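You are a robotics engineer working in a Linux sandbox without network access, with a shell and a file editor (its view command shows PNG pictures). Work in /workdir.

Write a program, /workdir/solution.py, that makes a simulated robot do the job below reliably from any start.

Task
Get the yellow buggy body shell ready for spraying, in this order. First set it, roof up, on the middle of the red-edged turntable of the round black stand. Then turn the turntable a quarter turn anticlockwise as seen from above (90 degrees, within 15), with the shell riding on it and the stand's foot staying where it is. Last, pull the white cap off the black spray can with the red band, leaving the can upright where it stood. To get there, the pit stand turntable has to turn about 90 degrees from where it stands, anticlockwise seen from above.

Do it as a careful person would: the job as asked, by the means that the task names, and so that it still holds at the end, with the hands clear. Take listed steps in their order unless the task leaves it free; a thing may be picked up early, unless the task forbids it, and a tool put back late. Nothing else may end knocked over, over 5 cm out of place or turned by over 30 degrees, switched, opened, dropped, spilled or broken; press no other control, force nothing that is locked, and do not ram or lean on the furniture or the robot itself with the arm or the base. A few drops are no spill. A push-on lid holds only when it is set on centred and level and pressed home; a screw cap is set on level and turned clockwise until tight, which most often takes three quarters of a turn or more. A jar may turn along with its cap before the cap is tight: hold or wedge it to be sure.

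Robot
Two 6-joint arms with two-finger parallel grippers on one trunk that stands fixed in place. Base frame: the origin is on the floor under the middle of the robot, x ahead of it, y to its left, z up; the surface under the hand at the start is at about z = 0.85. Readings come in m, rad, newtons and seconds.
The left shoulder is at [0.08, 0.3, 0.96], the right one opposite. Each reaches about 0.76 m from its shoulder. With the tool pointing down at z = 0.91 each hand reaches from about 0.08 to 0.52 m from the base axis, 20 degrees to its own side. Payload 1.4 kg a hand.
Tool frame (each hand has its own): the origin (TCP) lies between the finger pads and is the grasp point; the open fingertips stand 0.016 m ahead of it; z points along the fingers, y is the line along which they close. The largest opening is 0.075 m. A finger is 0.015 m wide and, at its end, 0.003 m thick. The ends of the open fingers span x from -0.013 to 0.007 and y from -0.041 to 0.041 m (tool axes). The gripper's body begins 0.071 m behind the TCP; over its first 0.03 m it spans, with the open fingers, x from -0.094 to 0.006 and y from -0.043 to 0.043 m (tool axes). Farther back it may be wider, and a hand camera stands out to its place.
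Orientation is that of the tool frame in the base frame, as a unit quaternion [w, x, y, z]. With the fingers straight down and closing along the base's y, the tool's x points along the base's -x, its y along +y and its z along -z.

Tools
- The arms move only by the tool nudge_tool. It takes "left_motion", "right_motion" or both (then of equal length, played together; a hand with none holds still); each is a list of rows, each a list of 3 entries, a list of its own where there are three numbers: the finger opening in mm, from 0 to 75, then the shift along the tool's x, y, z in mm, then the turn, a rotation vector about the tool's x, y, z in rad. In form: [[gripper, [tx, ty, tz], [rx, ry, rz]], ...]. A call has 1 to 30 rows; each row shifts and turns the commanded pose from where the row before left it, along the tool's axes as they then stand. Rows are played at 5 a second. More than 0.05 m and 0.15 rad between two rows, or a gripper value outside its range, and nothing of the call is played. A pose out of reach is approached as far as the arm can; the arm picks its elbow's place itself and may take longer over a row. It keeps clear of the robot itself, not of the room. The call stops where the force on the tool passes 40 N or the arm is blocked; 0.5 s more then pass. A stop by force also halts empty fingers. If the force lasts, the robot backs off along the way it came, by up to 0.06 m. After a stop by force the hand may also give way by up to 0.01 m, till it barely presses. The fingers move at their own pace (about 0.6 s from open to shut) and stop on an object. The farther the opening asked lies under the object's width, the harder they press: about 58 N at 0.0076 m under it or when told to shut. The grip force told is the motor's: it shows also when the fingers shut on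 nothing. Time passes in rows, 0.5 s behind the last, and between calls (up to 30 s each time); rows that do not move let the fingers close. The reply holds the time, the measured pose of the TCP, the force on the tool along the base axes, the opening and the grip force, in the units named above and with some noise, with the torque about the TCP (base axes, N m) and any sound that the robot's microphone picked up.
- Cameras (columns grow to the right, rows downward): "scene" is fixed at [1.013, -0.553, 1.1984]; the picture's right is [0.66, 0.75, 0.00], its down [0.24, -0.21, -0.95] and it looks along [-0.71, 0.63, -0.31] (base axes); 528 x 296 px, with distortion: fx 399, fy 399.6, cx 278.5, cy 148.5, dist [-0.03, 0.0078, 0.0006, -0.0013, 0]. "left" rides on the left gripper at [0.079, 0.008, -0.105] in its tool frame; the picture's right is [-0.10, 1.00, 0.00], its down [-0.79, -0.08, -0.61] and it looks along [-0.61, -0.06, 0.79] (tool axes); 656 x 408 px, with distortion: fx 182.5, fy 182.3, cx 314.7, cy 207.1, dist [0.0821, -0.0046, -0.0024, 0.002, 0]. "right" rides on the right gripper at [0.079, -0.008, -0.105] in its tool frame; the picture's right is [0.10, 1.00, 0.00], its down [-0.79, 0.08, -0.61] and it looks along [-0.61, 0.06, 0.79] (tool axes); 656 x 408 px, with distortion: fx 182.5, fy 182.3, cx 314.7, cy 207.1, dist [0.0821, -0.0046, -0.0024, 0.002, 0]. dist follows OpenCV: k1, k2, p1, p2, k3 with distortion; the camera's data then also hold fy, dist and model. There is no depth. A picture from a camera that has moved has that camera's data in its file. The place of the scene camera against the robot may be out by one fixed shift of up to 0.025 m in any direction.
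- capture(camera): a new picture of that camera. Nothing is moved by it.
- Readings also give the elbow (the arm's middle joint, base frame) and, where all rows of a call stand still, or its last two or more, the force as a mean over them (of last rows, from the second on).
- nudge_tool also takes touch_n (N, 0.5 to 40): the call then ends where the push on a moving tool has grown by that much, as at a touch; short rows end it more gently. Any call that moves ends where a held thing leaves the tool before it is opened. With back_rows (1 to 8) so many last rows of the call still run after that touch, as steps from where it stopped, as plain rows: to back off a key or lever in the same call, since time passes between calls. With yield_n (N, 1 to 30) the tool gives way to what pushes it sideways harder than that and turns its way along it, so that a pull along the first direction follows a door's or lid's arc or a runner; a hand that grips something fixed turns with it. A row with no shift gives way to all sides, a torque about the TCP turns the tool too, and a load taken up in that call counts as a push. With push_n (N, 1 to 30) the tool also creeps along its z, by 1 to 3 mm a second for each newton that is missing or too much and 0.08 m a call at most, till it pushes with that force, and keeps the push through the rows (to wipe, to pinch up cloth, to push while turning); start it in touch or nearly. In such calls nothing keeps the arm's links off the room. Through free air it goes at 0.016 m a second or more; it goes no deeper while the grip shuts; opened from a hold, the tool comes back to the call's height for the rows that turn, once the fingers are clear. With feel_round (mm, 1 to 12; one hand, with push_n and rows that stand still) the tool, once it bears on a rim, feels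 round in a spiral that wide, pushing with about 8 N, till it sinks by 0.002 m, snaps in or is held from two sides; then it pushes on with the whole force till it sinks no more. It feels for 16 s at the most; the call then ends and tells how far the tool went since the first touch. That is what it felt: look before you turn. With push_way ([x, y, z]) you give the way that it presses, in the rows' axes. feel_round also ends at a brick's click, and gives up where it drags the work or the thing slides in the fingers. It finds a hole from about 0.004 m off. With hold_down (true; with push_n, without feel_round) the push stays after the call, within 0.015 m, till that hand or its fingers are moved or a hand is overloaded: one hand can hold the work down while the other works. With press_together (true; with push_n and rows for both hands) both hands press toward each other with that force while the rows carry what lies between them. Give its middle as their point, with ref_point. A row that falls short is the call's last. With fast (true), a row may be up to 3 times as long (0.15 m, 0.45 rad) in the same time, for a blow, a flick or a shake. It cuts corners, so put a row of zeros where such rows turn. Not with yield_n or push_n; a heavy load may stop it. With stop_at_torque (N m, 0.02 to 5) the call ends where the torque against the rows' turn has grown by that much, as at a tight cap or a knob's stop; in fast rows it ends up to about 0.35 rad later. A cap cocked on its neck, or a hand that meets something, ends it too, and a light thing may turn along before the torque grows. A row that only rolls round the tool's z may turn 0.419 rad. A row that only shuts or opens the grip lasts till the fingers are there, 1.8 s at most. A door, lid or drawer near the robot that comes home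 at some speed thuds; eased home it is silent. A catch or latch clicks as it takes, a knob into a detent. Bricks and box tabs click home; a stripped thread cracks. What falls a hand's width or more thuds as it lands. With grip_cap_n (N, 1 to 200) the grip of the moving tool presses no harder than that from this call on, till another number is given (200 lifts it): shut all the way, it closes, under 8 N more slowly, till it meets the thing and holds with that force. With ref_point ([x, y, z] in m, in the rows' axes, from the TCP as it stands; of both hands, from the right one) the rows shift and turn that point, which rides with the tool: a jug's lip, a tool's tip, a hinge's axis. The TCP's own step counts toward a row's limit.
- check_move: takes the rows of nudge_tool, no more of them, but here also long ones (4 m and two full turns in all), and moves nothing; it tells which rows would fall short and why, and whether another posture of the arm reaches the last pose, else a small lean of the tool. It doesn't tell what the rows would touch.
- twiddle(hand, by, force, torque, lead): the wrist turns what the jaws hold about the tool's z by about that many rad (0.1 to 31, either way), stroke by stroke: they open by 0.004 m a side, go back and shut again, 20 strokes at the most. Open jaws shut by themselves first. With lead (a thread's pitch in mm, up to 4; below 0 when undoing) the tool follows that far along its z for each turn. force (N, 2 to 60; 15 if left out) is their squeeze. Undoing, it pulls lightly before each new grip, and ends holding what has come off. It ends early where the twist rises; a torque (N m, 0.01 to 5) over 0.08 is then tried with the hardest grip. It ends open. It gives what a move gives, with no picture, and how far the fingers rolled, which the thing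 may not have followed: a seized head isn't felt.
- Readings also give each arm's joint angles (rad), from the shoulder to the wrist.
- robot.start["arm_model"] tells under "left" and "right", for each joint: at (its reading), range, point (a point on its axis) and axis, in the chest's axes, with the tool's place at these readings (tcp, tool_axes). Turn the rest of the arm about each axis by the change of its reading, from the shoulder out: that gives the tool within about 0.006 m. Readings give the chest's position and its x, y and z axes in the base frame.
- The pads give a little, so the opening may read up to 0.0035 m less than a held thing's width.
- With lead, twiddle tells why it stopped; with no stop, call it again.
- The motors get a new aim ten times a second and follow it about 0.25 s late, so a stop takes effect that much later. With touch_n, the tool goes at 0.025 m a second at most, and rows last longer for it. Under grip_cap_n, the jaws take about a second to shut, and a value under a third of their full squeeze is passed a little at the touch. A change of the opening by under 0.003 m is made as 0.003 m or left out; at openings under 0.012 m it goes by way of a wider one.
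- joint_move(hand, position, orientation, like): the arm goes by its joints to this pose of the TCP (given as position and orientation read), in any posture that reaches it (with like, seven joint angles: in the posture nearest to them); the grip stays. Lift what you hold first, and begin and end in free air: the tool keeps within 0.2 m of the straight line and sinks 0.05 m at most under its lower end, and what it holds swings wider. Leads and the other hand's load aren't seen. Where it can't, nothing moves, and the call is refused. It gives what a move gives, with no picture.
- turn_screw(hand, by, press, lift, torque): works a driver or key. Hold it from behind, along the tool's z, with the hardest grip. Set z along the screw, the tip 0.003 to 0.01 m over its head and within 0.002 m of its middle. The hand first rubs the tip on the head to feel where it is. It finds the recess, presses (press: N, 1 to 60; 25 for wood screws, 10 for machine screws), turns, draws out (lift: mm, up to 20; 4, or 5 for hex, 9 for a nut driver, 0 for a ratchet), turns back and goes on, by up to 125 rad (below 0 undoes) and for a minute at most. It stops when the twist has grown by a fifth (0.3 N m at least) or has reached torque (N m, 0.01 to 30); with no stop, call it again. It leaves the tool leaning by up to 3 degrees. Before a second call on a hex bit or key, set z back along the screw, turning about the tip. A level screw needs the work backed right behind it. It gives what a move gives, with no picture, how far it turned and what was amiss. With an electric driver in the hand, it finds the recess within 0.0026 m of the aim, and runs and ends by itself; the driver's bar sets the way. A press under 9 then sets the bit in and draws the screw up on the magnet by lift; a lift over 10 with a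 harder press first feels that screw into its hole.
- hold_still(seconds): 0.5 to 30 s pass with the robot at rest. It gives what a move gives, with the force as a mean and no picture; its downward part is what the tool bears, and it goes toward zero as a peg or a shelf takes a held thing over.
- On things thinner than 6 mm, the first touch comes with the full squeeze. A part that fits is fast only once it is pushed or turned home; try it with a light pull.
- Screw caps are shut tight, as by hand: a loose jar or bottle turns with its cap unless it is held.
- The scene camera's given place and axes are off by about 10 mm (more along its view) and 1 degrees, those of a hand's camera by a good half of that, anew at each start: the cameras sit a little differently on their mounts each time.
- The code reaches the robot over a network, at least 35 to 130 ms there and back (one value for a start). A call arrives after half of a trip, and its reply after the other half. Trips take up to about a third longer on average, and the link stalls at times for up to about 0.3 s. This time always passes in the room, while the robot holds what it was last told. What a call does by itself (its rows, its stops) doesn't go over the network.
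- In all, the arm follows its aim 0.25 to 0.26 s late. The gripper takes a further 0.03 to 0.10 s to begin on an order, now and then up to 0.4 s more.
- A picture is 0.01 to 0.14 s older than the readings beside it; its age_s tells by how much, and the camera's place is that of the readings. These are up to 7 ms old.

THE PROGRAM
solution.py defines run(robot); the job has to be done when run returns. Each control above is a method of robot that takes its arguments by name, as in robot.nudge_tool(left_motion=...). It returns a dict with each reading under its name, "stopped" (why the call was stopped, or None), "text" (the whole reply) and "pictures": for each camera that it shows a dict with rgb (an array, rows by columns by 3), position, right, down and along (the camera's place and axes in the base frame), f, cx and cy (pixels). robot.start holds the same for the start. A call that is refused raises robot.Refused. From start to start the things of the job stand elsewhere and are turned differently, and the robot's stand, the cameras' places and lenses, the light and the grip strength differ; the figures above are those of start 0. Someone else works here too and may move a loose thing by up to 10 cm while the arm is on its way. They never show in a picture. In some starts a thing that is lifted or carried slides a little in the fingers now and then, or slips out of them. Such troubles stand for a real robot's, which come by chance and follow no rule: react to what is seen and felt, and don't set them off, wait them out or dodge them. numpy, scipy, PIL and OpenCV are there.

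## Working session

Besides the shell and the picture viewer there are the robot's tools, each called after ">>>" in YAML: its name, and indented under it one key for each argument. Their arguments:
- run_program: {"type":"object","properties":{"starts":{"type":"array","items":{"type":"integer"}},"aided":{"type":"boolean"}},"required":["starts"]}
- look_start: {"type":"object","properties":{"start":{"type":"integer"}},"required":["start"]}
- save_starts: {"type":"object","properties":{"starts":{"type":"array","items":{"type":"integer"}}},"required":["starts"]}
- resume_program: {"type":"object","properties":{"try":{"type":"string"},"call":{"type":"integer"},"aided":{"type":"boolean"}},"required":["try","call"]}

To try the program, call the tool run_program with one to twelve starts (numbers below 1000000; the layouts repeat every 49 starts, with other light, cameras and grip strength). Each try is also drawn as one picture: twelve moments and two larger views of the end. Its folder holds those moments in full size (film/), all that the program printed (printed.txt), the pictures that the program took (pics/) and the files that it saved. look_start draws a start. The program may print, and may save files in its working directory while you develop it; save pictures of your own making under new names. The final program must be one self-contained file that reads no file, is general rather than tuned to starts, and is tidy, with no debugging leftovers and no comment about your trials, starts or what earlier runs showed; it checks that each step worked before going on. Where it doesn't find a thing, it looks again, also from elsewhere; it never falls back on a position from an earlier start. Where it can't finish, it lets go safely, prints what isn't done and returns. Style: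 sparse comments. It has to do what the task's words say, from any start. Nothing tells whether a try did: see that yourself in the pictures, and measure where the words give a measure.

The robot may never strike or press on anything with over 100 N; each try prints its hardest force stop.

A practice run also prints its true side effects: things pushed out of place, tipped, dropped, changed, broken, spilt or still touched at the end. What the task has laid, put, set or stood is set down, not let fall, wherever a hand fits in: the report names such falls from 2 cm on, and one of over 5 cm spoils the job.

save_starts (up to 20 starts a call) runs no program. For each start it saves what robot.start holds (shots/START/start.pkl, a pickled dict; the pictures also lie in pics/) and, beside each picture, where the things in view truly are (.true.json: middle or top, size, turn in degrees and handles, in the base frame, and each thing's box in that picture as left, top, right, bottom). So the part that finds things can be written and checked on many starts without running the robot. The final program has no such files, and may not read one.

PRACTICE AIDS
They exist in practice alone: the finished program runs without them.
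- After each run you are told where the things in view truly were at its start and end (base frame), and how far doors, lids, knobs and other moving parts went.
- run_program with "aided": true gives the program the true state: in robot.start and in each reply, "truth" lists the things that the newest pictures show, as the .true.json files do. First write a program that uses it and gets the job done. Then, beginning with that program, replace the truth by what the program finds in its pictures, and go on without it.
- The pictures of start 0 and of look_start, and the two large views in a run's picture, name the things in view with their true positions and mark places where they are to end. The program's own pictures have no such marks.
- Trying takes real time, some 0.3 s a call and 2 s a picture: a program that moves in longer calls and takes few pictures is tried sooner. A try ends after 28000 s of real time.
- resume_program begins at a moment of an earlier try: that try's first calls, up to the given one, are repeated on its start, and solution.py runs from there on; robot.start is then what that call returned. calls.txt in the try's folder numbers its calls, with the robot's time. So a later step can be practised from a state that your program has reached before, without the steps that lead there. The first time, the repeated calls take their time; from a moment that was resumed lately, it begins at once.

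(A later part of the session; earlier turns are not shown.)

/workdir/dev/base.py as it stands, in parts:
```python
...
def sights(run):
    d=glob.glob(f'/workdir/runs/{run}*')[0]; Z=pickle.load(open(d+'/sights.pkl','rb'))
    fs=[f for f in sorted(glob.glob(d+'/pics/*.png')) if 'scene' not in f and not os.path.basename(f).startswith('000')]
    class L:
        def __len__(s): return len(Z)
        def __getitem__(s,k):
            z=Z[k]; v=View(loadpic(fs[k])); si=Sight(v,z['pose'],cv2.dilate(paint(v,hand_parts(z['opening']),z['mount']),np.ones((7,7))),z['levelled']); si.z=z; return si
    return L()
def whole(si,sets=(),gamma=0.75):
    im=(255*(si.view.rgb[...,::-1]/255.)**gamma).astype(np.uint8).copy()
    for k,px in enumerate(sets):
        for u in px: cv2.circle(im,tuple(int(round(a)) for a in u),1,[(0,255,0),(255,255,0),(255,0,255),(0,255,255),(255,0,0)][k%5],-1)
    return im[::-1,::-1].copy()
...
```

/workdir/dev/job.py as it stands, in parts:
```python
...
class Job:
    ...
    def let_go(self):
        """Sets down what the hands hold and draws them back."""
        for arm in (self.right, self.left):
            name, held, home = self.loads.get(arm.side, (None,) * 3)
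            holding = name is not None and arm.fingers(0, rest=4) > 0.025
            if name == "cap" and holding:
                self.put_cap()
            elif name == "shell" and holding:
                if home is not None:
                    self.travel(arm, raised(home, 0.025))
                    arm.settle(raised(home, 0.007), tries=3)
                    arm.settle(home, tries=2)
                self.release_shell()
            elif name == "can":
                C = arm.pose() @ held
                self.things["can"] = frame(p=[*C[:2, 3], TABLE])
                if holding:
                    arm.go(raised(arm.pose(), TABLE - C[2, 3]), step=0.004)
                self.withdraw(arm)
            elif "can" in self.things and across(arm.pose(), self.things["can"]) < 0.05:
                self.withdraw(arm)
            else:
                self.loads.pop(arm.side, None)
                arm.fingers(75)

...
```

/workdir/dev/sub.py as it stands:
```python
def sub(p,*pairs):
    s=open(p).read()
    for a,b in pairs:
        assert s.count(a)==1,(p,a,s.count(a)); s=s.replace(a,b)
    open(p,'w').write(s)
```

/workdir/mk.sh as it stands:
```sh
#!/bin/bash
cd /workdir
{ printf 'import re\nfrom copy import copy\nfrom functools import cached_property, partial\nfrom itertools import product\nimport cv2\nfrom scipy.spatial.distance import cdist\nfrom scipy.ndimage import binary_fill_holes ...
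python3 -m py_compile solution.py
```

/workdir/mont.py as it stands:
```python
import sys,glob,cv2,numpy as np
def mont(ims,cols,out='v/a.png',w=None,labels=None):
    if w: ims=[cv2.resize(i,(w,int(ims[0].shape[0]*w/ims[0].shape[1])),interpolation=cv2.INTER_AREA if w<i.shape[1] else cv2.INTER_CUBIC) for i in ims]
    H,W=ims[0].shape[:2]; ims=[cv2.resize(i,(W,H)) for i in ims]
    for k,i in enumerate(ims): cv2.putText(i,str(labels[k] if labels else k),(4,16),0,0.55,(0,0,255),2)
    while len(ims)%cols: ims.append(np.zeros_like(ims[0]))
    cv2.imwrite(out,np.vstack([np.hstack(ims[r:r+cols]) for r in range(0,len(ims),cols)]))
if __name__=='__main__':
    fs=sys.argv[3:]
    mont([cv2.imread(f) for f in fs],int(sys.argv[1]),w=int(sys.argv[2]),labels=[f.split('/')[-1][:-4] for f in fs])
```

>>> run_program:
  starts: [0,2,4,6,18,23]
  aided: true

```text
start 0: the program ran to its end; ended at 146 s after 64 calls; force stops 0; side effects: shell tipped; picture: runs/041_start0/film.png
truly, at the start (base frame, m): buggy body shell middle [0.542, -0.24, 0.872], turned -157.0 degrees; pit stand top top [0.52, -0.05, 0.902], turned -90.0 degrees; pit stand turntable middle [0.52, -0.05, 0.897], turned to -0.0 degrees (shut 0.0, open 360.0); red spray paint can middle [0.548, 0.181, 0.939], turned -96.0 degrees; lid middle [0.548, 0.181, 1.023], turned -96.0 degrees; pit stand middle [0.52, -0.05, 0.871], turned -90.0 degrees; kitchen scale tare button middle [0.654, 0.185, 0.869], slid to -0.0 (shut 0.0, open 0.002); ribbed front wheel middle [0.688, -0.352, 0.877], turned -3.0 degrees; steering knuckle middle [0.688, -0.358, 0.877], turned to -0.0 degrees (shut -25.0, open 25.0); front suspension arm middle [0.686, -0.386, 0.875], turned to -0.1 degrees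 (shut -2.0, open 11.0); tie rod middle [0.702, -0.381, 0.877], slid to -0.0 (shut -0.007, open 0.007); front suspension arm middle [0.688, -0.463, 0.875], turned to -0.1 degrees (shut -2.0, open 11.0); kitchen scale middle [0.74, 0.24, 0.859], turned -90.0 degrees; steering knuckle middle [0.69, -0.49, 0.877], turned to -0.0 degrees (shut -25.0, open 25.0); servo tester switch middle [0.722, -0.161, 0.868], slid to 0.0 (shut 0.0, open 0.008); tie rod middle [0.705, -0.468, 0.877], slid to -0.0 (shut -0.007, open 0.007)
truly, at the end (base frame, m): buggy body shell middle [0.54, -0.206, 0.868], turned 93.0 degrees; pit stand top top [0.52, -0.05, 0.902], turned -90.0 degrees; pit stand turntable middle [0.52, -0.05, 0.897], turned to 0.1 degrees (shut 0.0, open 360.0); red spray paint can middle [0.548, 0.181, 0.939], turned -96.0 degrees; lid middle [0.548, 0.181, 1.023], turned -96.0 degrees; pit stand middle [0.52, -0.05, 0.871], turned -90.0 degrees; servo tester switch middle [0.722, -0.161, 0.868], slid to 0.0 (shut 0.0, open 0.008); servo tester knob middle [0.739, -0.165, 0.872], turned to -0.0 degrees (shut -70.0, open 70.0); wheel nut middle [0.688, -0.343, 0.878], turned -3.0 degrees; ribbed front wheel middle [0.688, -0.352, 0.877], turned -3.0 degrees; servo tester middle [0.74, -0.165, 0.86], turned -90.0 degrees; steering knuckle middle [0.688, -0.358, 0.877], turned to -0.0 degrees (shut -25.0, open 25.0); front suspension arm middle [0.686, -0.386, 0.875], turned to -0.1 degrees (shut -2.0, open 11.0); tie rod middle [0.702, -0.381, 0.877], slid to -0.0 (shut -0.007, open 0.007); pliers middle [0.638, 0.008, 0.858], turned -84.0 degrees; steering bellcrank middle [0.714, -0.414, 0.872], turned to -0.0 degrees (shut -25.0, open 25.0)
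truly, parts that move: pit stand turntable turns from 0 (shut) to 360 (open) degrees: -0 at the start, -0 to 0.1 on the way, 0.1 at the end; kitchen scale tare button slides from 0 (shut) to 2 (open) mm: -0 at the start, -0 to -0 on the way, -0 at the end; steering knuckle turns from -25 (shut) to 25 (open) degrees: -0 at the start, -0 to -0 on the way, -0 at the end; front suspension arm turns from -2 (shut) to 11 (open) degrees: -0.1 at the start, -0.1 to -0.1 on the way, -0.1 at the end; tie rod slides from -7 (shut) to 7 (open) mm: -0 at the start, -0 to -0 on the way, -0 at the end; front suspension arm turns from -2 (shut) to 11 (open) degrees: -0.1 at the start, -0.1 to -0.1 on the way, -0.1 at the end; steering knuckle turns from -25 (shut) to 25 (open) degrees: -0 at the start, -0 to -0 on the way, -0 at the end; servo tester switch slides from 0 (shut) to 8 (open) mm: 0 at the start, 0 to 0 on the way, 0 at the end
dropped at 0.054 (array([ 0.54 , -0.206,  0.868]), 3.0, 162) (array([ 0.52 , -0.05 ,  0.897]), 0.1, 0)
TROUBLE test drop
TROUBLE the shell is no longer where it was seen
TROUBLE the shell is no longer where it was seen
TROUBLE the shell is no longer where it was seen
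FAILED the shell is no longer where it was seen

start 2: the program crashed; ended at 72 s after 38 calls; force stops 0; side effects: shell tipped; shell was dropped, not set down; picture: runs/041_start2/film.png
truly, at the start (base frame, m): buggy body shell middle [0.538, -0.158, 0.872], turned -94.0 degrees; pit stand top top [0.52, 0.0, 0.902], turned -90.0 degrees; pit stand turntable middle [0.52, 0.0, 0.897], turned to -0.0 degrees (shut 0.0, open 360.0); red spray paint can middle [0.468, 0.209, 0.939], turned -73.0 degrees; lid middle [0.468, 0.209, 1.023], turned -73.0 degrees; ribbed front wheel middle [0.688, -0.302, 0.877], turned -3.0 degrees; front suspension arm middle [0.686, -0.336, 0.875], turned to -0.1 degrees (shut -2.0, open 11.0); pit stand middle [0.52, 0.0, 0.871], turned -90.0 degrees; ribbed front wheel middle [0.69, -0.45, 0.877], turned 0.0 degrees; kitchen scale tare button middle [0.654, 0.235, 0.869], slid to -0.0 (shut 0.0, open 0.002); servo lead middle [0.763, -0.334, 0.872]; servo tester switch middle [0.722, -0.111, 0.868], slid to 0.0 (shut 0.0, open 0.008); servo tester knob middle [0.739, -0.115, 0.872], turned to -0.0 degrees (shut -70.0, open 70.0); servo tester middle [0.74, -0.115, 0.86], turned -90.0 degrees; pliers middle [0.638, 0.058, 0.858], turned -84.0 degrees; battery strap middle [0.795, -0.371, 0.885], turned to -0.0 degrees (shut 0.0, open 115.0)
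truly, at the end (base frame, m): buggy body shell middle [0.559, -0.142, 0.868], turned 100.0 degrees; pit stand top top [0.52, 0.0, 0.902], turned -89.0 degrees; pit stand turntable middle [0.52, 0.0, 0.897], turned to 0.5 degrees (shut 0.0, open 360.0); red spray paint can middle [0.468, 0.209, 0.939], turned -73.0 degrees; lid middle [0.468, 0.209, 1.023], turned -73.0 degrees; pit stand middle [0.52, 0.0, 0.871], turned -90.0 degrees; servo tester switch middle [0.722, -0.111, 0.868], slid to 0.0 (shut 0.0, open 0.008); ribbed front wheel middle [0.688, -0.302, 0.877], turned -3.0 degrees; servo tester knob middle [0.739, -0.115, 0.872], turned to -0.0 degrees (shut -70.0, open 70.0); servo tester middle [0.74, -0.115, 0.86], turned -90.0 degrees; front suspension arm middle [0.686, -0.336, 0.875], turned to -0.1 degrees (shut -2.0, open 11.0); pliers middle [0.638, 0.058, 0.858], turned -84.0 degrees; front suspension arm middle [0.688, -0.413, 0.875], turned to -0.1 degrees (shut -2.0, open 11.0); ribbed front wheel middle [0.69, -0.45, 0.877], turned 0.0 degrees; battery strap middle [0.795, -0.371, 0.885], turned to -0.0 degrees (shut 0.0, open 115.0); kitchen scale tare button middle [0.654, 0.235, 0.869], slid to -0.0 (shut 0.0, open 0.002)
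truly, parts that move: pit stand turntable turns from 0 (shut) to 360 (open) degrees: -0 at the start, -0 to 0.5 on the way, 0.5 at the end; front suspension arm turns from -2 (shut) to 11 (open) degrees: -0.1 at the start, -0.1 to -0.1 on the way, -0.1 at the end; kitchen scale tare button slides from 0 (shut) to 2 (open) mm: -0 at the start, -0 to -0 on the way, -0 at the end; servo tester switch slides from 0 (shut) to 8 (open) mm: 0 at the start, 0 to 0 on the way, 0 at the end; servo tester knob turns from -70 (shut) to 70 (open) degrees: -0 at the start, -0 to -0 on the way, -0 at the end; battery strap turns from 0 (shut) to 115 (open) degrees: -0 at the start, -0 to -0 on the way, -0 at the end; front suspension arm turns from -2 (shut) to 11 (open) degrees: -0.1 at the start, -0.1 to -0.1 on the way, -0.1 at the end; front suspension arm turns from -2 (shut) to 11 (open) degrees: -0.1 at the start, -0.1 to -0.1 on the way, -0.1 at the end
dropped at 0.037 (array([ 0.559, -0.142,  0.868]), 10.0, 162) (array([0.52 , 0.   , 0.897]), 0.5, 0)
TROUBLE test drop
Traceback (most recent call last):
  File "solution.py", line 2237, in run
    job.attempt(job.survey); job.attempt(job.set_shell)
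                             ~~~~~~~~~~~^^^^^^^^^^^^^^^
  File "solution.py", line 2192, in attempt
    return step()
  File "solution.py", line 1801, in set_shell
    self.carry_shell(*carry)
    ~~~~~~~~~~~~~~~~^^^^^^^^
  File "solution.py", line 1856, in carry_shell
    self.align_left(name, heading_of(D @ H) - QUARTER, beside=[other], busy=busy, shell=raised(D, 0.015))
    ~~~~~~~~~~~~~~~^^^^^^^^^^^^^^^^^^^^^^^^^^^^^^^^^^^^^^^^^^^^^^^^^^^^^^^^^^^^^^^^^^^^^^^^^^^^^^^^^^^^^^
  File "solution.py", line 1706, in align_left
    sight = self.locate(arm, name, *args, **options)
  File "solution.py", line 1697, in locate
    if not self.spot(sight, name) or not sight.levelled:
           ~~~~~~~~~^^^^^^^^^^^^^
  File "solution.py", line 1611, in spot
    T = {"shell": self.spot_shell, "stand": self.spot_stand, "can": partial(find_can, capped=not self.cap_off)}[name](sight)
  File "solution.py", line 1646, in spot_stand
    F = self.follow_stand(sight) if P is not None and S is not None and across(S, P) < 0.13 else None
        ~~~~~~~~~~~~~~~~~^^^^^^^
  File "solution.py", line 1658, in follow_stand
    guesses = [lying([*T[:2, 3], turn], TABLE) for T in [P] + [S @ frame(p=[-BALANCE, 0, 0])] * riding]
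                                                              ~~~~~~~~~~~~~~~~~~~~~~~~~~~~~~~~^~~~~~~~
TypeError: can't multiply sequence by non-int of type 'numpy.bool'

start 4: the program crashed; ended at 131 s after 53 calls; force stops 0; side effects: shell tipped; shell was dropped, not set down; picture: runs/041_start4/film.png
truly, at the start (base frame, m): buggy body shell middle [0.627, -0.279, 0.872], turned -90.0 degrees; pit stand top top [0.57, -0.05, 0.902], turned -90.0 degrees; pit stand turntable middle [0.57, -0.05, 0.897], turned to -0.0 degrees (shut 0.0, open 360.0); red spray paint can middle [0.511, 0.163, 0.939], turned -139.0 degrees; lid middle [0.511, 0.163, 1.023], turned -139.0 degrees; pit stand middle [0.57, -0.05, 0.871], turned -90.0 degrees; kitchen scale tare button middle [0.704, 0.185, 0.869], slid to -0.0 (shut 0.0, open 0.002); ribbed front wheel middle [0.738, -0.352, 0.877], turned -3.0 degrees; steering knuckle middle [0.738, -0.358, 0.877], turned to -0.0 degrees (shut -25.0, open 25.0); front suspension arm middle [0.736, -0.386, 0.875], turned to -0.1 degrees (shut -2.0, open 11.0); tie rod middle [0.752, -0.381, 0.877], slid to -0.0 (shut -0.007, open 0.007); front suspension arm middle [0.738, -0.463, 0.875], turned to -0.1 degrees (shut -2.0, open 11.0); steering knuckle middle [0.74, -0.49, 0.877], turned to -0.0 degrees (shut -25.0, open 25.0); tie rod middle [0.755, -0.468, 0.877], slid to -0.0 (shut -0.007, open 0.007); ribbed front wheel middle [0.74, -0.5, 0.877], turned 0.0 degrees; kitchen scale middle [0.79, 0.24, 0.859], turned -90.0 degrees
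truly, at the end (base frame, m): buggy body shell middle [0.618, -0.169, 0.871], turned 67.0 degrees; pit stand top top [0.57, -0.05, 0.902], turned -90.0 degrees; pit stand turntable middle [0.57, -0.05, 0.897], turned to 0.1 degrees (shut 0.0, open 360.0); red spray paint can middle [0.511, 0.163, 0.939], turned -139.0 degrees; pit stand middle [0.57, -0.05, 0.871], turned -90.0 degrees; lid middle [0.511, 0.163, 1.023], turned -139.0 degrees; pliers middle [0.688, 0.008, 0.858], turned -84.0 degrees; servo tester switch middle [0.772, -0.161, 0.868], slid to 0.0 (shut 0.0, open 0.008); servo tester knob middle [0.789, -0.165, 0.872], turned to -0.0 degrees (shut -70.0, open 70.0); servo tester middle [0.79, -0.165, 0.86], turned -90.0 degrees; kitchen scale tare button middle [0.704, 0.185, 0.869], slid to -0.0 (shut 0.0, open 0.002); ribbed front wheel middle [0.738, -0.352, 0.877], turned -3.0 degrees; steering knuckle middle [0.738, -0.358, 0.877], turned to -0.0 degrees (shut -25.0, open 25.0); front suspension arm middle [0.736, -0.386, 0.875], turned to -0.1 degrees (shut -2.0, open 11.0); tie rod middle [0.752, -0.381, 0.877], slid to -0.0 (shut -0.007, open 0.007); kitchen scale middle [0.79, 0.24, 0.859], turned -90.0 degrees
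truly, parts that move: pit stand turntable turns from 0 (shut) to 360 (open) degrees: -0 at the start, -0 to 0.1 on the way, 0.1 at the end; kitchen scale tare button slides from 0 (shut) to 2 (open) mm: -0 at the start, -0 to -0 on the way, -0 at the end; steering knuckle turns from -25 (shut) to 25 (open) degrees: -0 at the start, -0 to -0 on the way, -0 at the end; front suspension arm turns from -2 (shut) to 11 (open) degrees: -0.1 at the start, -0.1 to -0.1 on the way, -0.1 at the end; tie rod slides from -7 (shut) to 7 (open) mm: -0 at the start, -0 to -0 on the way, -0 at the end; front suspension arm turns from -2 (shut) to 11 (open) degrees: -0.1 at the start, -0.1 to -0.1 on the way, -0.1 at the end; steering knuckle turns from -25 (shut) to 25 (open) degrees: -0 at the start, -0 to -0 on the way, -0 at the end; servo tester switch slides from 0 (shut) to 8 (open) mm: 0 at the start, 0 to 0 on the way, 0 at the end
dropped at 0.031 (array([ 0.618, -0.169,  0.871]), -23.0, 175) (array([ 0.57 , -0.05 ,  0.897]), 0.1, 0)
TROUBLE test drop
TROUBLE the shell could not be set on the middle of the turntable
Traceback (most recent call last):
  File "solution.py", line 2237, in run
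    job.attempt(job.survey); job.attempt(job.set_shell)
                             ~~~~~~~~~~~^^^^^^^^^^^^^^^
  File "solution.py", line 2192, in attempt
    return step()
  File "solution.py", line 1782, in set_shell
    self.measure_stand()
    ~~~~~~~~~~~~~~~~~~^^
  File "solution.py", line 1757, in measure_stand
    sight = self.locate(self.right, "stand", beside=["can"] * int(near))
  File "solution.py", line 1697, in locate
    if not self.spot(sight, name) or not sight.levelled:
           ~~~~~~~~~^^^^^^^^^^^^^
  File "solution.py", line 1611, in spot
    T = {"shell": self.spot_shell, "stand": self.spot_stand, "can": partial(find_can, capped=not self.cap_off)}[name](sight)
  File "solution.py", line 1646, in spot_stand
    F = self.follow_stand(sight) if P is not None and S is not None and across(S, P) < 0.13 else None
        ~~~~~~~~~~~~~~~~~^^^^^^^
  File "solution.py", line 1658, in follow_stand
    guesses = [lying([*T[:2, 3], turn], TABLE) for T in [P] + [S @ frame(p=[-BALANCE, 0, 0])] * riding]
                                                              ~~~~~~~~~~~~~~~~~~~~~~~~~~~~~~~~^~~~~~~~
TypeError: can't multiply sequence by non-int of type 'numpy.bool'

start 6: the program ran to its end; ended at 370 s after 182 calls; force stops 0; side effects: none; picture: runs/041_start6/film.png
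truly, at the start (base frame, m): buggy body shell middle [0.503, -0.426, 0.872], turned 125.0 degrees; pit stand top top [0.57, -0.1, 0.902], turned -90.0 degrees; pit stand turntable middle [0.57, -0.1, 0.897], turned to -0.0 degrees (shut 0.0, open 360.0); red spray paint can middle [0.426, 0.104, 0.939], turned 176.0 degrees; lid middle [0.426, 0.104, 1.023], turned 176.0 degrees; kitchen scale tare button middle [0.704, 0.135, 0.869], slid to -0.0 (shut 0.0, open 0.002); kitchen scale middle [0.79, 0.19, 0.859], turned -90.0 degrees; pliers middle [0.688, -0.042, 0.858], turned -84.0 degrees; pit stand middle [0.57, -0.1, 0.871], turned -90.0 degrees
truly, at the end (base frame, m): buggy body shell middle [0.561, -0.143, 0.916], turned 143.0 degrees; pit stand top top [0.57, -0.1, 0.902], turned -89.0 degrees; pit stand turntable middle [0.57, -0.1, 0.897], turned to 0.7 degrees (shut 0.0, open 360.0); red spray paint can middle [0.426, 0.104, 0.939], turned 176.0 degrees; pit stand middle [0.57, -0.1, 0.871], turned -90.0 degrees; lid middle [0.426, 0.104, 1.023], turned 176.0 degrees; pliers middle [0.688, -0.042, 0.858], turned -84.0 degrees; kitchen scale tare button middle [0.704, 0.135, 0.869], slid to -0.0 (shut 0.0, open 0.002); servo tester switch middle [0.772, -0.211, 0.868], slid to 0.0 (shut 0.0, open 0.008); servo tester knob middle [0.789, -0.215, 0.872], turned to -0.0 degrees (shut -70.0, open 70.0); servo tester middle [0.79, -0.215, 0.86], turned -90.0 degrees; ribbed front wheel middle [0.738, -0.402, 0.877], turned -3.0 degrees
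truly, parts that move: pit stand turntable turns from 0 (shut) to 360 (open) degrees: -0 at the start, -0 to 0.7 on the way, 0.7 at the end; kitchen scale tare button slides from 0 (shut) to 2 (open) mm: -0 at the start, -0 to -0 on the way, -0 at the end; servo tester switch slides from 0 (shut) to 8 (open) mm: 0 at the start, 0 to 0 on the way, 0 at the end; servo tester knob turns from -70 (shut) to 70 (open) degrees: -0 at the start, -0 to -0 on the way, -0 at the end; front suspension arm turns from -2 (shut) to 11 (open) degrees: -0.1 at the start, -0.1 to -0.1 on the way, -0.1 at the end; steering bellcrank turns from -25 (shut) to 25 (open) degrees: -0 at the start, -0 to -0 on the way, -0 at the end; front suspension arm turns from -2 (shut) to 11 (open) degrees: -0.1 at the start, -0.1 to -0.1 on the way, -0.1 at the end; front suspension arm turns from -2 (shut) to 11 (open) degrees: -0.1 at the start, -0.1 to -0.1 on the way, -0.1 at the end
dropped at 0.038 (array([ 0.561, -0.143,  0.916]), 53.0, 34) (array([ 0.57 , -0.1  ,  0.897]), 0.7, 0)
TROUBLE test drop
TROUBLE the stand could not be measured
TROUBLE the stand could not be measured
TROUBLE the stand could not be measured
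FAILED the stand could not be measured

start 18: the program ran to its end; ended at 487 s after 132 calls; force stops 0; side effects: shell tipped; shell was dropped, not set down; picture: runs/041_start18/film.png
truly, at the start (base frame, m): buggy body shell middle [0.63, -0.175, 0.872], turned 50.0 degrees; pit stand top top [0.62, 0.1, 0.902], turned -90.0 degrees; pit stand turntable middle [0.62, 0.1, 0.897], turned to -0.0 degrees (shut 0.0, open 360.0); red spray paint can middle [0.501, 0.294, 0.939], turned 144.0 degrees; lid middle [0.501, 0.294, 1.023], turned 144.0 degrees; pit stand middle [0.62, 0.1, 0.871], turned -90.0 degrees; front suspension arm middle [0.788, -0.313, 0.875], turned to -0.1 degrees (shut -2.0, open 11.0); front suspension arm middle [0.786, -0.236, 0.875], turned to -0.1 degrees (shut -2.0, open 11.0); steering knuckle middle [0.79, -0.34, 0.877], turned to -0.0 degrees (shut -25.0, open 25.0); ribbed front wheel middle [0.79, -0.35, 0.877], turned 0.0 degrees; ribbed front wheel middle [0.788, -0.202, 0.877], turned -3.0 degrees; tie rod middle [0.805, -0.318, 0.877], slid to -0.0 (shut -0.007, open 0.007); steering bellcrank middle [0.815, -0.284, 0.872], turned to -0.0 degrees (shut -25.0, open 25.0); steering bellcrank middle [0.814, -0.264, 0.872], turned to -0.0 degrees (shut -25.0, open 25.0); drag link middle [0.828, -0.292, 0.879], slid to -0.0 (shut -0.006, open 0.006); servo horn middle [0.839, -0.285, 0.873], turned to -0.0 degrees (shut -30.0, open 30.0)
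truly, at the end (base frame, m): buggy body shell middle [0.683, -0.045, 0.868], turned -69.0 degrees; pit stand top top [0.62, 0.1, 0.902], turned -91.0 degrees; pit stand turntable middle [0.62, 0.1, 0.897], turned to -0.6 degrees (shut 0.0, open 360.0); red spray paint can middle [0.501, 0.294, 0.939], turned 144.0 degrees; lid middle [0.501, 0.294, 1.023], turned 144.0 degrees; ribbed front wheel middle [0.788, -0.202, 0.877], turned -3.0 degrees; front suspension arm middle [0.786, -0.236, 0.875], turned to -0.1 degrees (shut -2.0, open 11.0); pit stand middle [0.62, 0.1, 0.871], turned -90.0 degrees; tie rod middle [0.802, -0.231, 0.877], slid to -0.0 (shut -0.007, open 0.007); servo tester switch middle [0.822, -0.011, 0.868], slid to 0.0 (shut 0.0, open 0.008); steering bellcrank middle [0.814, -0.264, 0.872], turned to -0.0 degrees (shut -25.0, open 25.0); front suspension arm middle [0.788, -0.313, 0.875], turned to -0.1 degrees (shut -2.0, open 11.0); servo tester knob middle [0.839, -0.015, 0.872], turned to -0.0 degrees (shut -70.0, open 70.0); steering bellcrank middle [0.815, -0.284, 0.872], turned to -0.0 degrees (shut -25.0, open 25.0); servo tester middle [0.84, -0.015, 0.86], turned -90.0 degrees; tie rod middle [0.805, -0.318, 0.877], slid to -0.0 (shut -0.007, open 0.007)
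truly, parts that move: pit stand turntable turns from 0 (shut) to 360 (open) degrees: -0 at the start, -0.6 to -0 on the way, -0.6 at the end; front suspension arm turns from -2 (shut) to 11 (open) degrees: -0.1 at the start, -0.1 to -0.1 on the way, -0.1 at the end; front suspension arm turns from -2 (shut) to 11 (open) degrees: -0.1 at the start, -0.1 to -0.1 on the way, -0.1 at the end; steering knuckle turns from -25 (shut) to 25 (open) degrees: -0 at the start, -0 to -0 on the way, -0 at the end; tie rod slides from -7 (shut) to 7 (open) mm: -0 at the start, -0 to -0 on the way, -0 at the end; steering bellcrank turns from -25 (shut) to 25 (open) degrees: -0 at the start, -0 to -0 on the way, -0 at the end; steering bellcrank turns from -25 (shut) to 25 (open) degrees: -0 at the start, -0 to -0 on the way, -0 at the end; drag link slides from -6 (shut) to 6 (open) mm: -0 at the start, -0 to -0 on the way, -0 at the end
dropped at 0.045 (array([ 0.683, -0.045,  0.868]), -159.0, 162) (array([0.62 , 0.1  , 0.897]), -0.6, 0)
TROUBLE test drop
TROUBLE the shell could not be measured
TROUBLE the shell could not be measured
TROUBLE the shell could not be measured
FAILED the shell could not be measured

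start 23: the program ran to its end; ended at 421 s after 122 calls; force stops 0; side effects: shell tipped; shell was dropped, not set down; picture: runs/041_start23/film.png
truly, at the start (base frame, m): buggy body shell middle [0.606, -0.337, 0.872], turned 26.0 degrees; pit stand top top [0.57, -0.1, 0.902], turned -90.0 degrees; pit stand turntable middle [0.57, -0.1, 0.897], turned to -0.0 degrees (shut 0.0, open 360.0); red spray paint can middle [0.449, 0.116, 0.939], turned 100.0 degrees; lid middle [0.449, 0.116, 1.023], turned 100.0 degrees; pit stand middle [0.57, -0.1, 0.871], turned -90.0 degrees; kitchen scale tare button middle [0.704, 0.135, 0.869], slid to -0.0 (shut 0.0, open 0.002); ribbed front wheel middle [0.738, -0.402, 0.877], turned -3.0 degrees; front suspension arm middle [0.736, -0.436, 0.875], turned to -0.1 degrees (shut -2.0, open 11.0); tie rod middle [0.752, -0.431, 0.877], slid to -0.0 (shut -0.007, open 0.007); servo tester switch middle [0.772, -0.211, 0.868], slid to 0.0 (shut 0.0, open 0.008); pliers middle [0.688, -0.042, 0.858], turned -84.0 degrees; servo tester knob middle [0.789, -0.215, 0.872], turned to -0.0 degrees (shut -70.0, open 70.0); front suspension arm middle [0.738, -0.513, 0.875], turned to -0.1 degrees (shut -2.0, open 11.0); servo tester middle [0.79, -0.215, 0.86], turned -90.0 degrees; kitchen scale middle [0.79, 0.19, 0.859], turned -90.0 degrees
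truly, at the end (base frame, m): buggy body shell middle [0.617, -0.245, 0.868], turned -51.0 degrees; pit stand top top [0.57, -0.1, 0.902], turned -90.0 degrees; pit stand turntable middle [0.57, -0.1, 0.897], turned to 0.1 degrees (shut 0.0, open 360.0); red spray paint can middle [0.449, 0.116, 0.939], turned 100.0 degrees; lid middle [0.449, 0.116, 1.023], turned 100.0 degrees; pit stand middle [0.57, -0.1, 0.871], turned -90.0 degrees; pliers middle [0.688, -0.042, 0.858], turned -84.0 degrees; servo tester switch middle [0.772, -0.211, 0.868], slid to 0.0 (shut 0.0, open 0.008); servo tester knob middle [0.789, -0.215, 0.872], turned to -0.0 degrees (shut -70.0, open 70.0); servo tester middle [0.79, -0.215, 0.86], turned -90.0 degrees; ribbed front wheel middle [0.738, -0.402, 0.877], turned -3.0 degrees; front suspension arm middle [0.736, -0.436, 0.875], turned to -0.1 degrees (shut -2.0, open 11.0); tie rod middle [0.752, -0.431, 0.877], slid to -0.0 (shut -0.007, open 0.007); kitchen scale tare button middle [0.704, 0.135, 0.869], slid to -0.0 (shut 0.0, open 0.002); front suspension arm middle [0.738, -0.513, 0.875], turned to -0.1 degrees (shut -2.0, open 11.0); ribbed front wheel middle [0.74, -0.55, 0.877], turned 0.0 degrees
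truly, parts that move: pit stand turntable turns from 0 (shut) to 360 (open) degrees: -0 at the start, -0 to 0.1 on the way, 0.1 at the end; kitchen scale tare button slides from 0 (shut) to 2 (open) mm: -0 at the start, -0 to -0 on the way, -0 at the end; front suspension arm turns from -2 (shut) to 11 (open) degrees: -0.1 at the start, -0.1 to -0.1 on the way, -0.1 at the end; tie rod slides from -7 (shut) to 7 (open) mm: -0 at the start, -0 to -0 on the way, -0 at the end; servo tester switch slides from 0 (shut) to 8 (open) mm: 0 at the start, 0 to 0 on the way, 0 at the end; servo tester knob turns from -70 (shut) to 70 (open) degrees: -0 at the start, -0 to -0 on the way, -0 at the end; front suspension arm turns from -2 (shut) to 11 (open) degrees: -0.1 at the start, -0.1 to -0.1 on the way, -0.1 at the end; steering knuckle turns from -25 (shut) to 25 (open) degrees: -0 at the start, -0 to -0 on the way, -0 at the end
dropped at 0.064 (array([ 0.617, -0.245,  0.868]), -141.0, 162) (array([ 0.57 , -0.1  ,  0.897]), 0.1, 0)
TROUBLE test drop
TROUBLE the shell could not be measured
TROUBLE the shell could not be measured
TROUBLE the shell could not be measured
FAILED the shell could not be measured
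```

```bash
cd /workdir; export OMP_NUM_THREADS=1; sed -i 's/p=\[-BALANCE, 0, 0\])\] \* riding\]/p=[-BALANCE, 0, 0])] * int(riding)]/' dev/job.py; grep -n "TROUBLE test" -A24 runs/041_start6/log.txt | cut -c1-150;  grep -n "TROUBLE test" -A14 runs/041_start0/log.txt | cut -c1-150; python3 - <<'E'
exec(open('dev/base.py').read())
ims=[]
for run,ks in (('041_start6',(8,9,10)),('041_start0',(7,8,9)),('041_start23',(8,9,10))):
    Z=sights(run); ims+=[whole(Z[k]) for k in ks]
mont(ims,3,labels=list(range(9)),w=560)
E
```

```text
19:TROUBLE test drop
20-DUMP 1
21-#6 look right lev True area 0.060 True miss [-0.  -0.4 -0.1 -0.5] dq [-0.2  0.7  0.   2.   0.8 -2.2] [ 6.  -2.8  0.7]
22-  spot stand MISS
23-#7 look right lev True area 0.055 True miss [-0.6  0.1  0.2 -0. ] dq [-0.2  0.7  0.   2.1  0.8 -2.2] [ 6.3 -3.5  0.6]
24-  spot stand MISS
25-#8 look right lev True area 0.052 True miss [ 2.2 -0.   0.6  0. ] dq [ 0.   0.8 -0.1  2.1  0.8 -2. ] [ 6.4 -4.5  1.5]
26-  spot stand MISS
27-#9 look right lev True area 0.055 True miss [ 0.8  0.1  0.4 -0.1] dq [-0.3  0.9 -0.1  2.2  0.7 -2.2] [ 6.2 -3.5  1.7]
28-  spot stand MISS
29-#10 look left lev True area 0.032 True miss [ 1.9  0.1 -0.4  0.4] dq [-0.9  0.2  0.  -2.2  1.6  0.7] [-13.7 -14.4  -0.4]
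30-  spot stand MISS
31-#11 look right lev True area 0.060 True miss [-0.2  0.1 -0.5  0.2] dq [ 0.   0.8 -0.1  2.   0.8 -2. ] [ 5.7 -5.4  1.3]
32-  spot stand MISS
33-#12 look left lev True area 0.039 True miss [ 4.4 -1.2  0.8 -0.8] dq [-0.5 -0.3  0.1 -1.3  1.1  1.1] [-9.5 -9.5 -0.4]
34-  spot stand MISS
35-#13 look right lev True area 0.037 True miss [-4.7 -0.2 -0.5 -0.2] dq [-0.   0.8 -0.1  1.9  0.9 -2.1] [ 5.  -5.   0.6]
36-  spot stand MISS
37-#14 look left lev True area 0.039 True miss [-0.1  0.1 -0.   0. ] dq [-0.6 -0.1  0.  -1.6  1.3  1. ] [-11.2 -10.2  -0.4]
38-  spot stand [ 0.5682 -0.1079  0.85  ] 0.3 | err [-1.8 -7.9] -0.4 tilt 0
39-#15 look right lev True area 0.049 True miss [-1.9  0.2 -0.6 -0.2] dq [ 0.1  1.  -0.1  1.7  1.  -1.9] [ 4.6 -6.4  1.2]
40-  spot stand MISS
41-#16 look right lev True area 0.050 True miss [-1.8  0.2 -0.1  0.1] dq [-0.   0.8  0.   1.8  0.8 -2. ] [ 5.3 -5.5  0.6]
42-  spot stand MISS
43-#17 look right lev True area 0.072 True miss [ 1.1 -0.3  0.1 -0.1] dq [-0.1  0.8 -0.   2.   0.8 -2.1] [ 5.2 -4.8  1. ]
19:TROUBLE test drop
20-DUMP 1
21-#6 look right lev True area 0.077 True miss [-1.4  0.3 -0.2 -0.2] dq [-0.3  0.6  0.1  1.2 -1.   1. ] [ 2.9 -2.7 -0.4]
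22-  spot stand [ 0.5182 -0.0484  0.8503] -179.6 | err [-1.8  1.6] -179.7 tilt 0
23-  spot can MISS
24-#7 look right lev True area 0.072 True miss [2.2 0.  0.2 0.6] dq [-0.   0.4  0.1  1.4 -1.1  1. ] [ 4.4 -4.2 -0.5]
25-  leaning 1.55 0
26-follow share 0.13 shift [ 6.2  0.  -0.2] 0.1
27-  spot shell MISS
28-#8 look right lev True area 0.065 True miss [-0.4 -0.   0.3 -0.5] dq [-0.4  0.5  0.1  1.4 -1.1  0.8] [ 3.4 -1.6 -0.5]
29-  leaning 1.55 1.36
30-  spot shell [ 0.5387 -0.2194  0.85  ] 177.6 | err [ -1.3 -13.4] 174.6 tilt 162
31-plan [  53. -130.] None
32-#9 look left lev True area 0.033 True miss [-4.7 -0.3 -0.4  0.7] dq [-1.7  0.9  0.3  0.5 -2.   0.4] [-1.  -0.6 -2.5]
33-  spot stand [ 0.5241 -0.0435  0.85  ] -179.5 | err [4.1 6.5] -179.6 tilt 0
```

View /workdir/v/a.png

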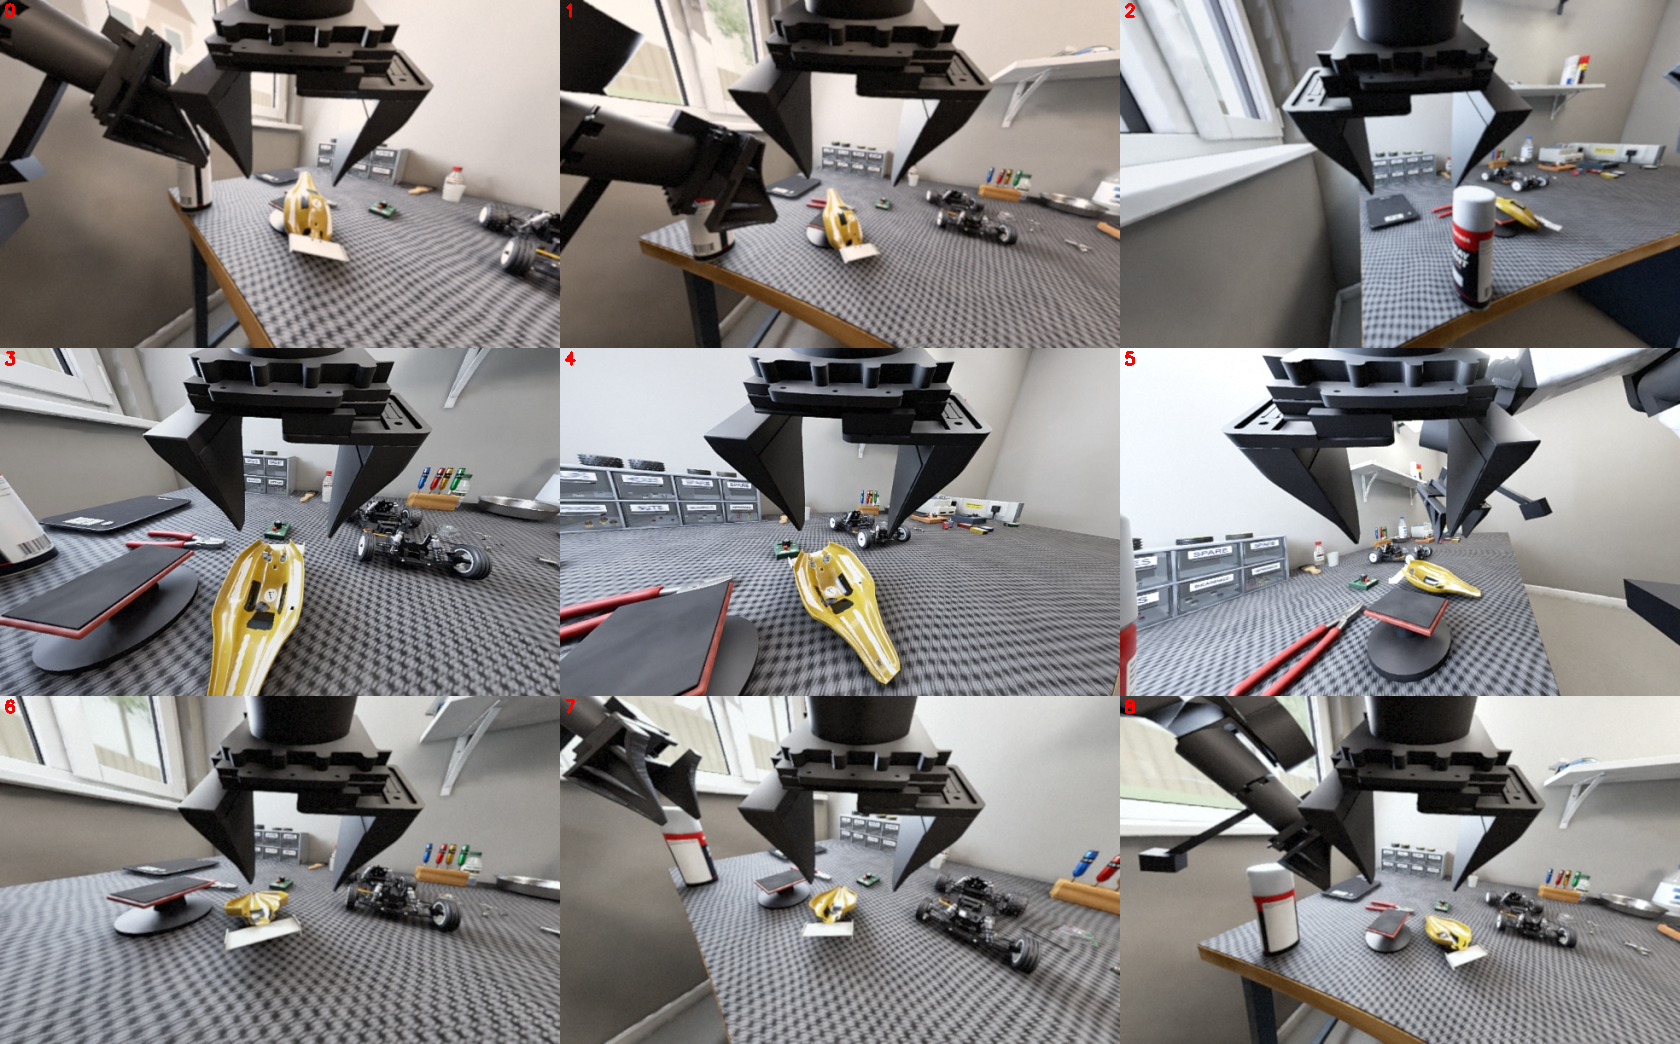

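```bash
cd /workdir; export OMP_NUM_THREADS=1; python3 - <<'E'
import sys; sys.path.insert(0,'dev')
from sub import sub
sub('dev/job.py', ('''            elif name == "shell" and holding:
                if home is not None:
''','''            elif name == "shell":
                if holding and home is not None:
'''))
E
./mk.sh job; cat dev/dry.sh; cat dev/lg.sh; timeout 560 dev/dry.sh 4 - 2>&1 | tail -12
```

```text
#!/bin/bash
cd /workdir; export OMP_NUM_THREADS=1
python3 dev/dry.py $1 $2 $(seq 0 2 48) > /tmp/dry_a.txt 2>&1 & python3 dev/dry.py $1 $2 $(seq 1 2 47) > /tmp/dry_b.txt 2>&1; wait
cat /tmp/dry_a.txt /tmp/dry_b.txt | sort -n | sed 's/np.float64//g' > /tmp/dry_$1_$2.txt; grep -E "FAILED|room|gap|TROUBLE|Error|line" /tmp/dry_$1_$2.txt | cut -c1-330; echo "$(grep -c ' ok ' /tmp/dry_$1_$2.txt) ok"
#!/bin/bash
# short view of logs
for d in /workdir/runs/$1*; do echo "== $(basename $d)"; grep -E "${2:-TROUBLE|watch|^plan|OFFSET|REST|SHIFT|dragged|^pull|Trace|Error}" $d/log.txt | cut -c1-${3:-170}; done
9  ok 170s cpu 10 gap ((-0.005), 'left', ['survey', 'rise']) ['plan None drag']
16  ok 164s cpu 7 gap ((0.002), 'left', ['survey', 'rise']) 
49 ok
```

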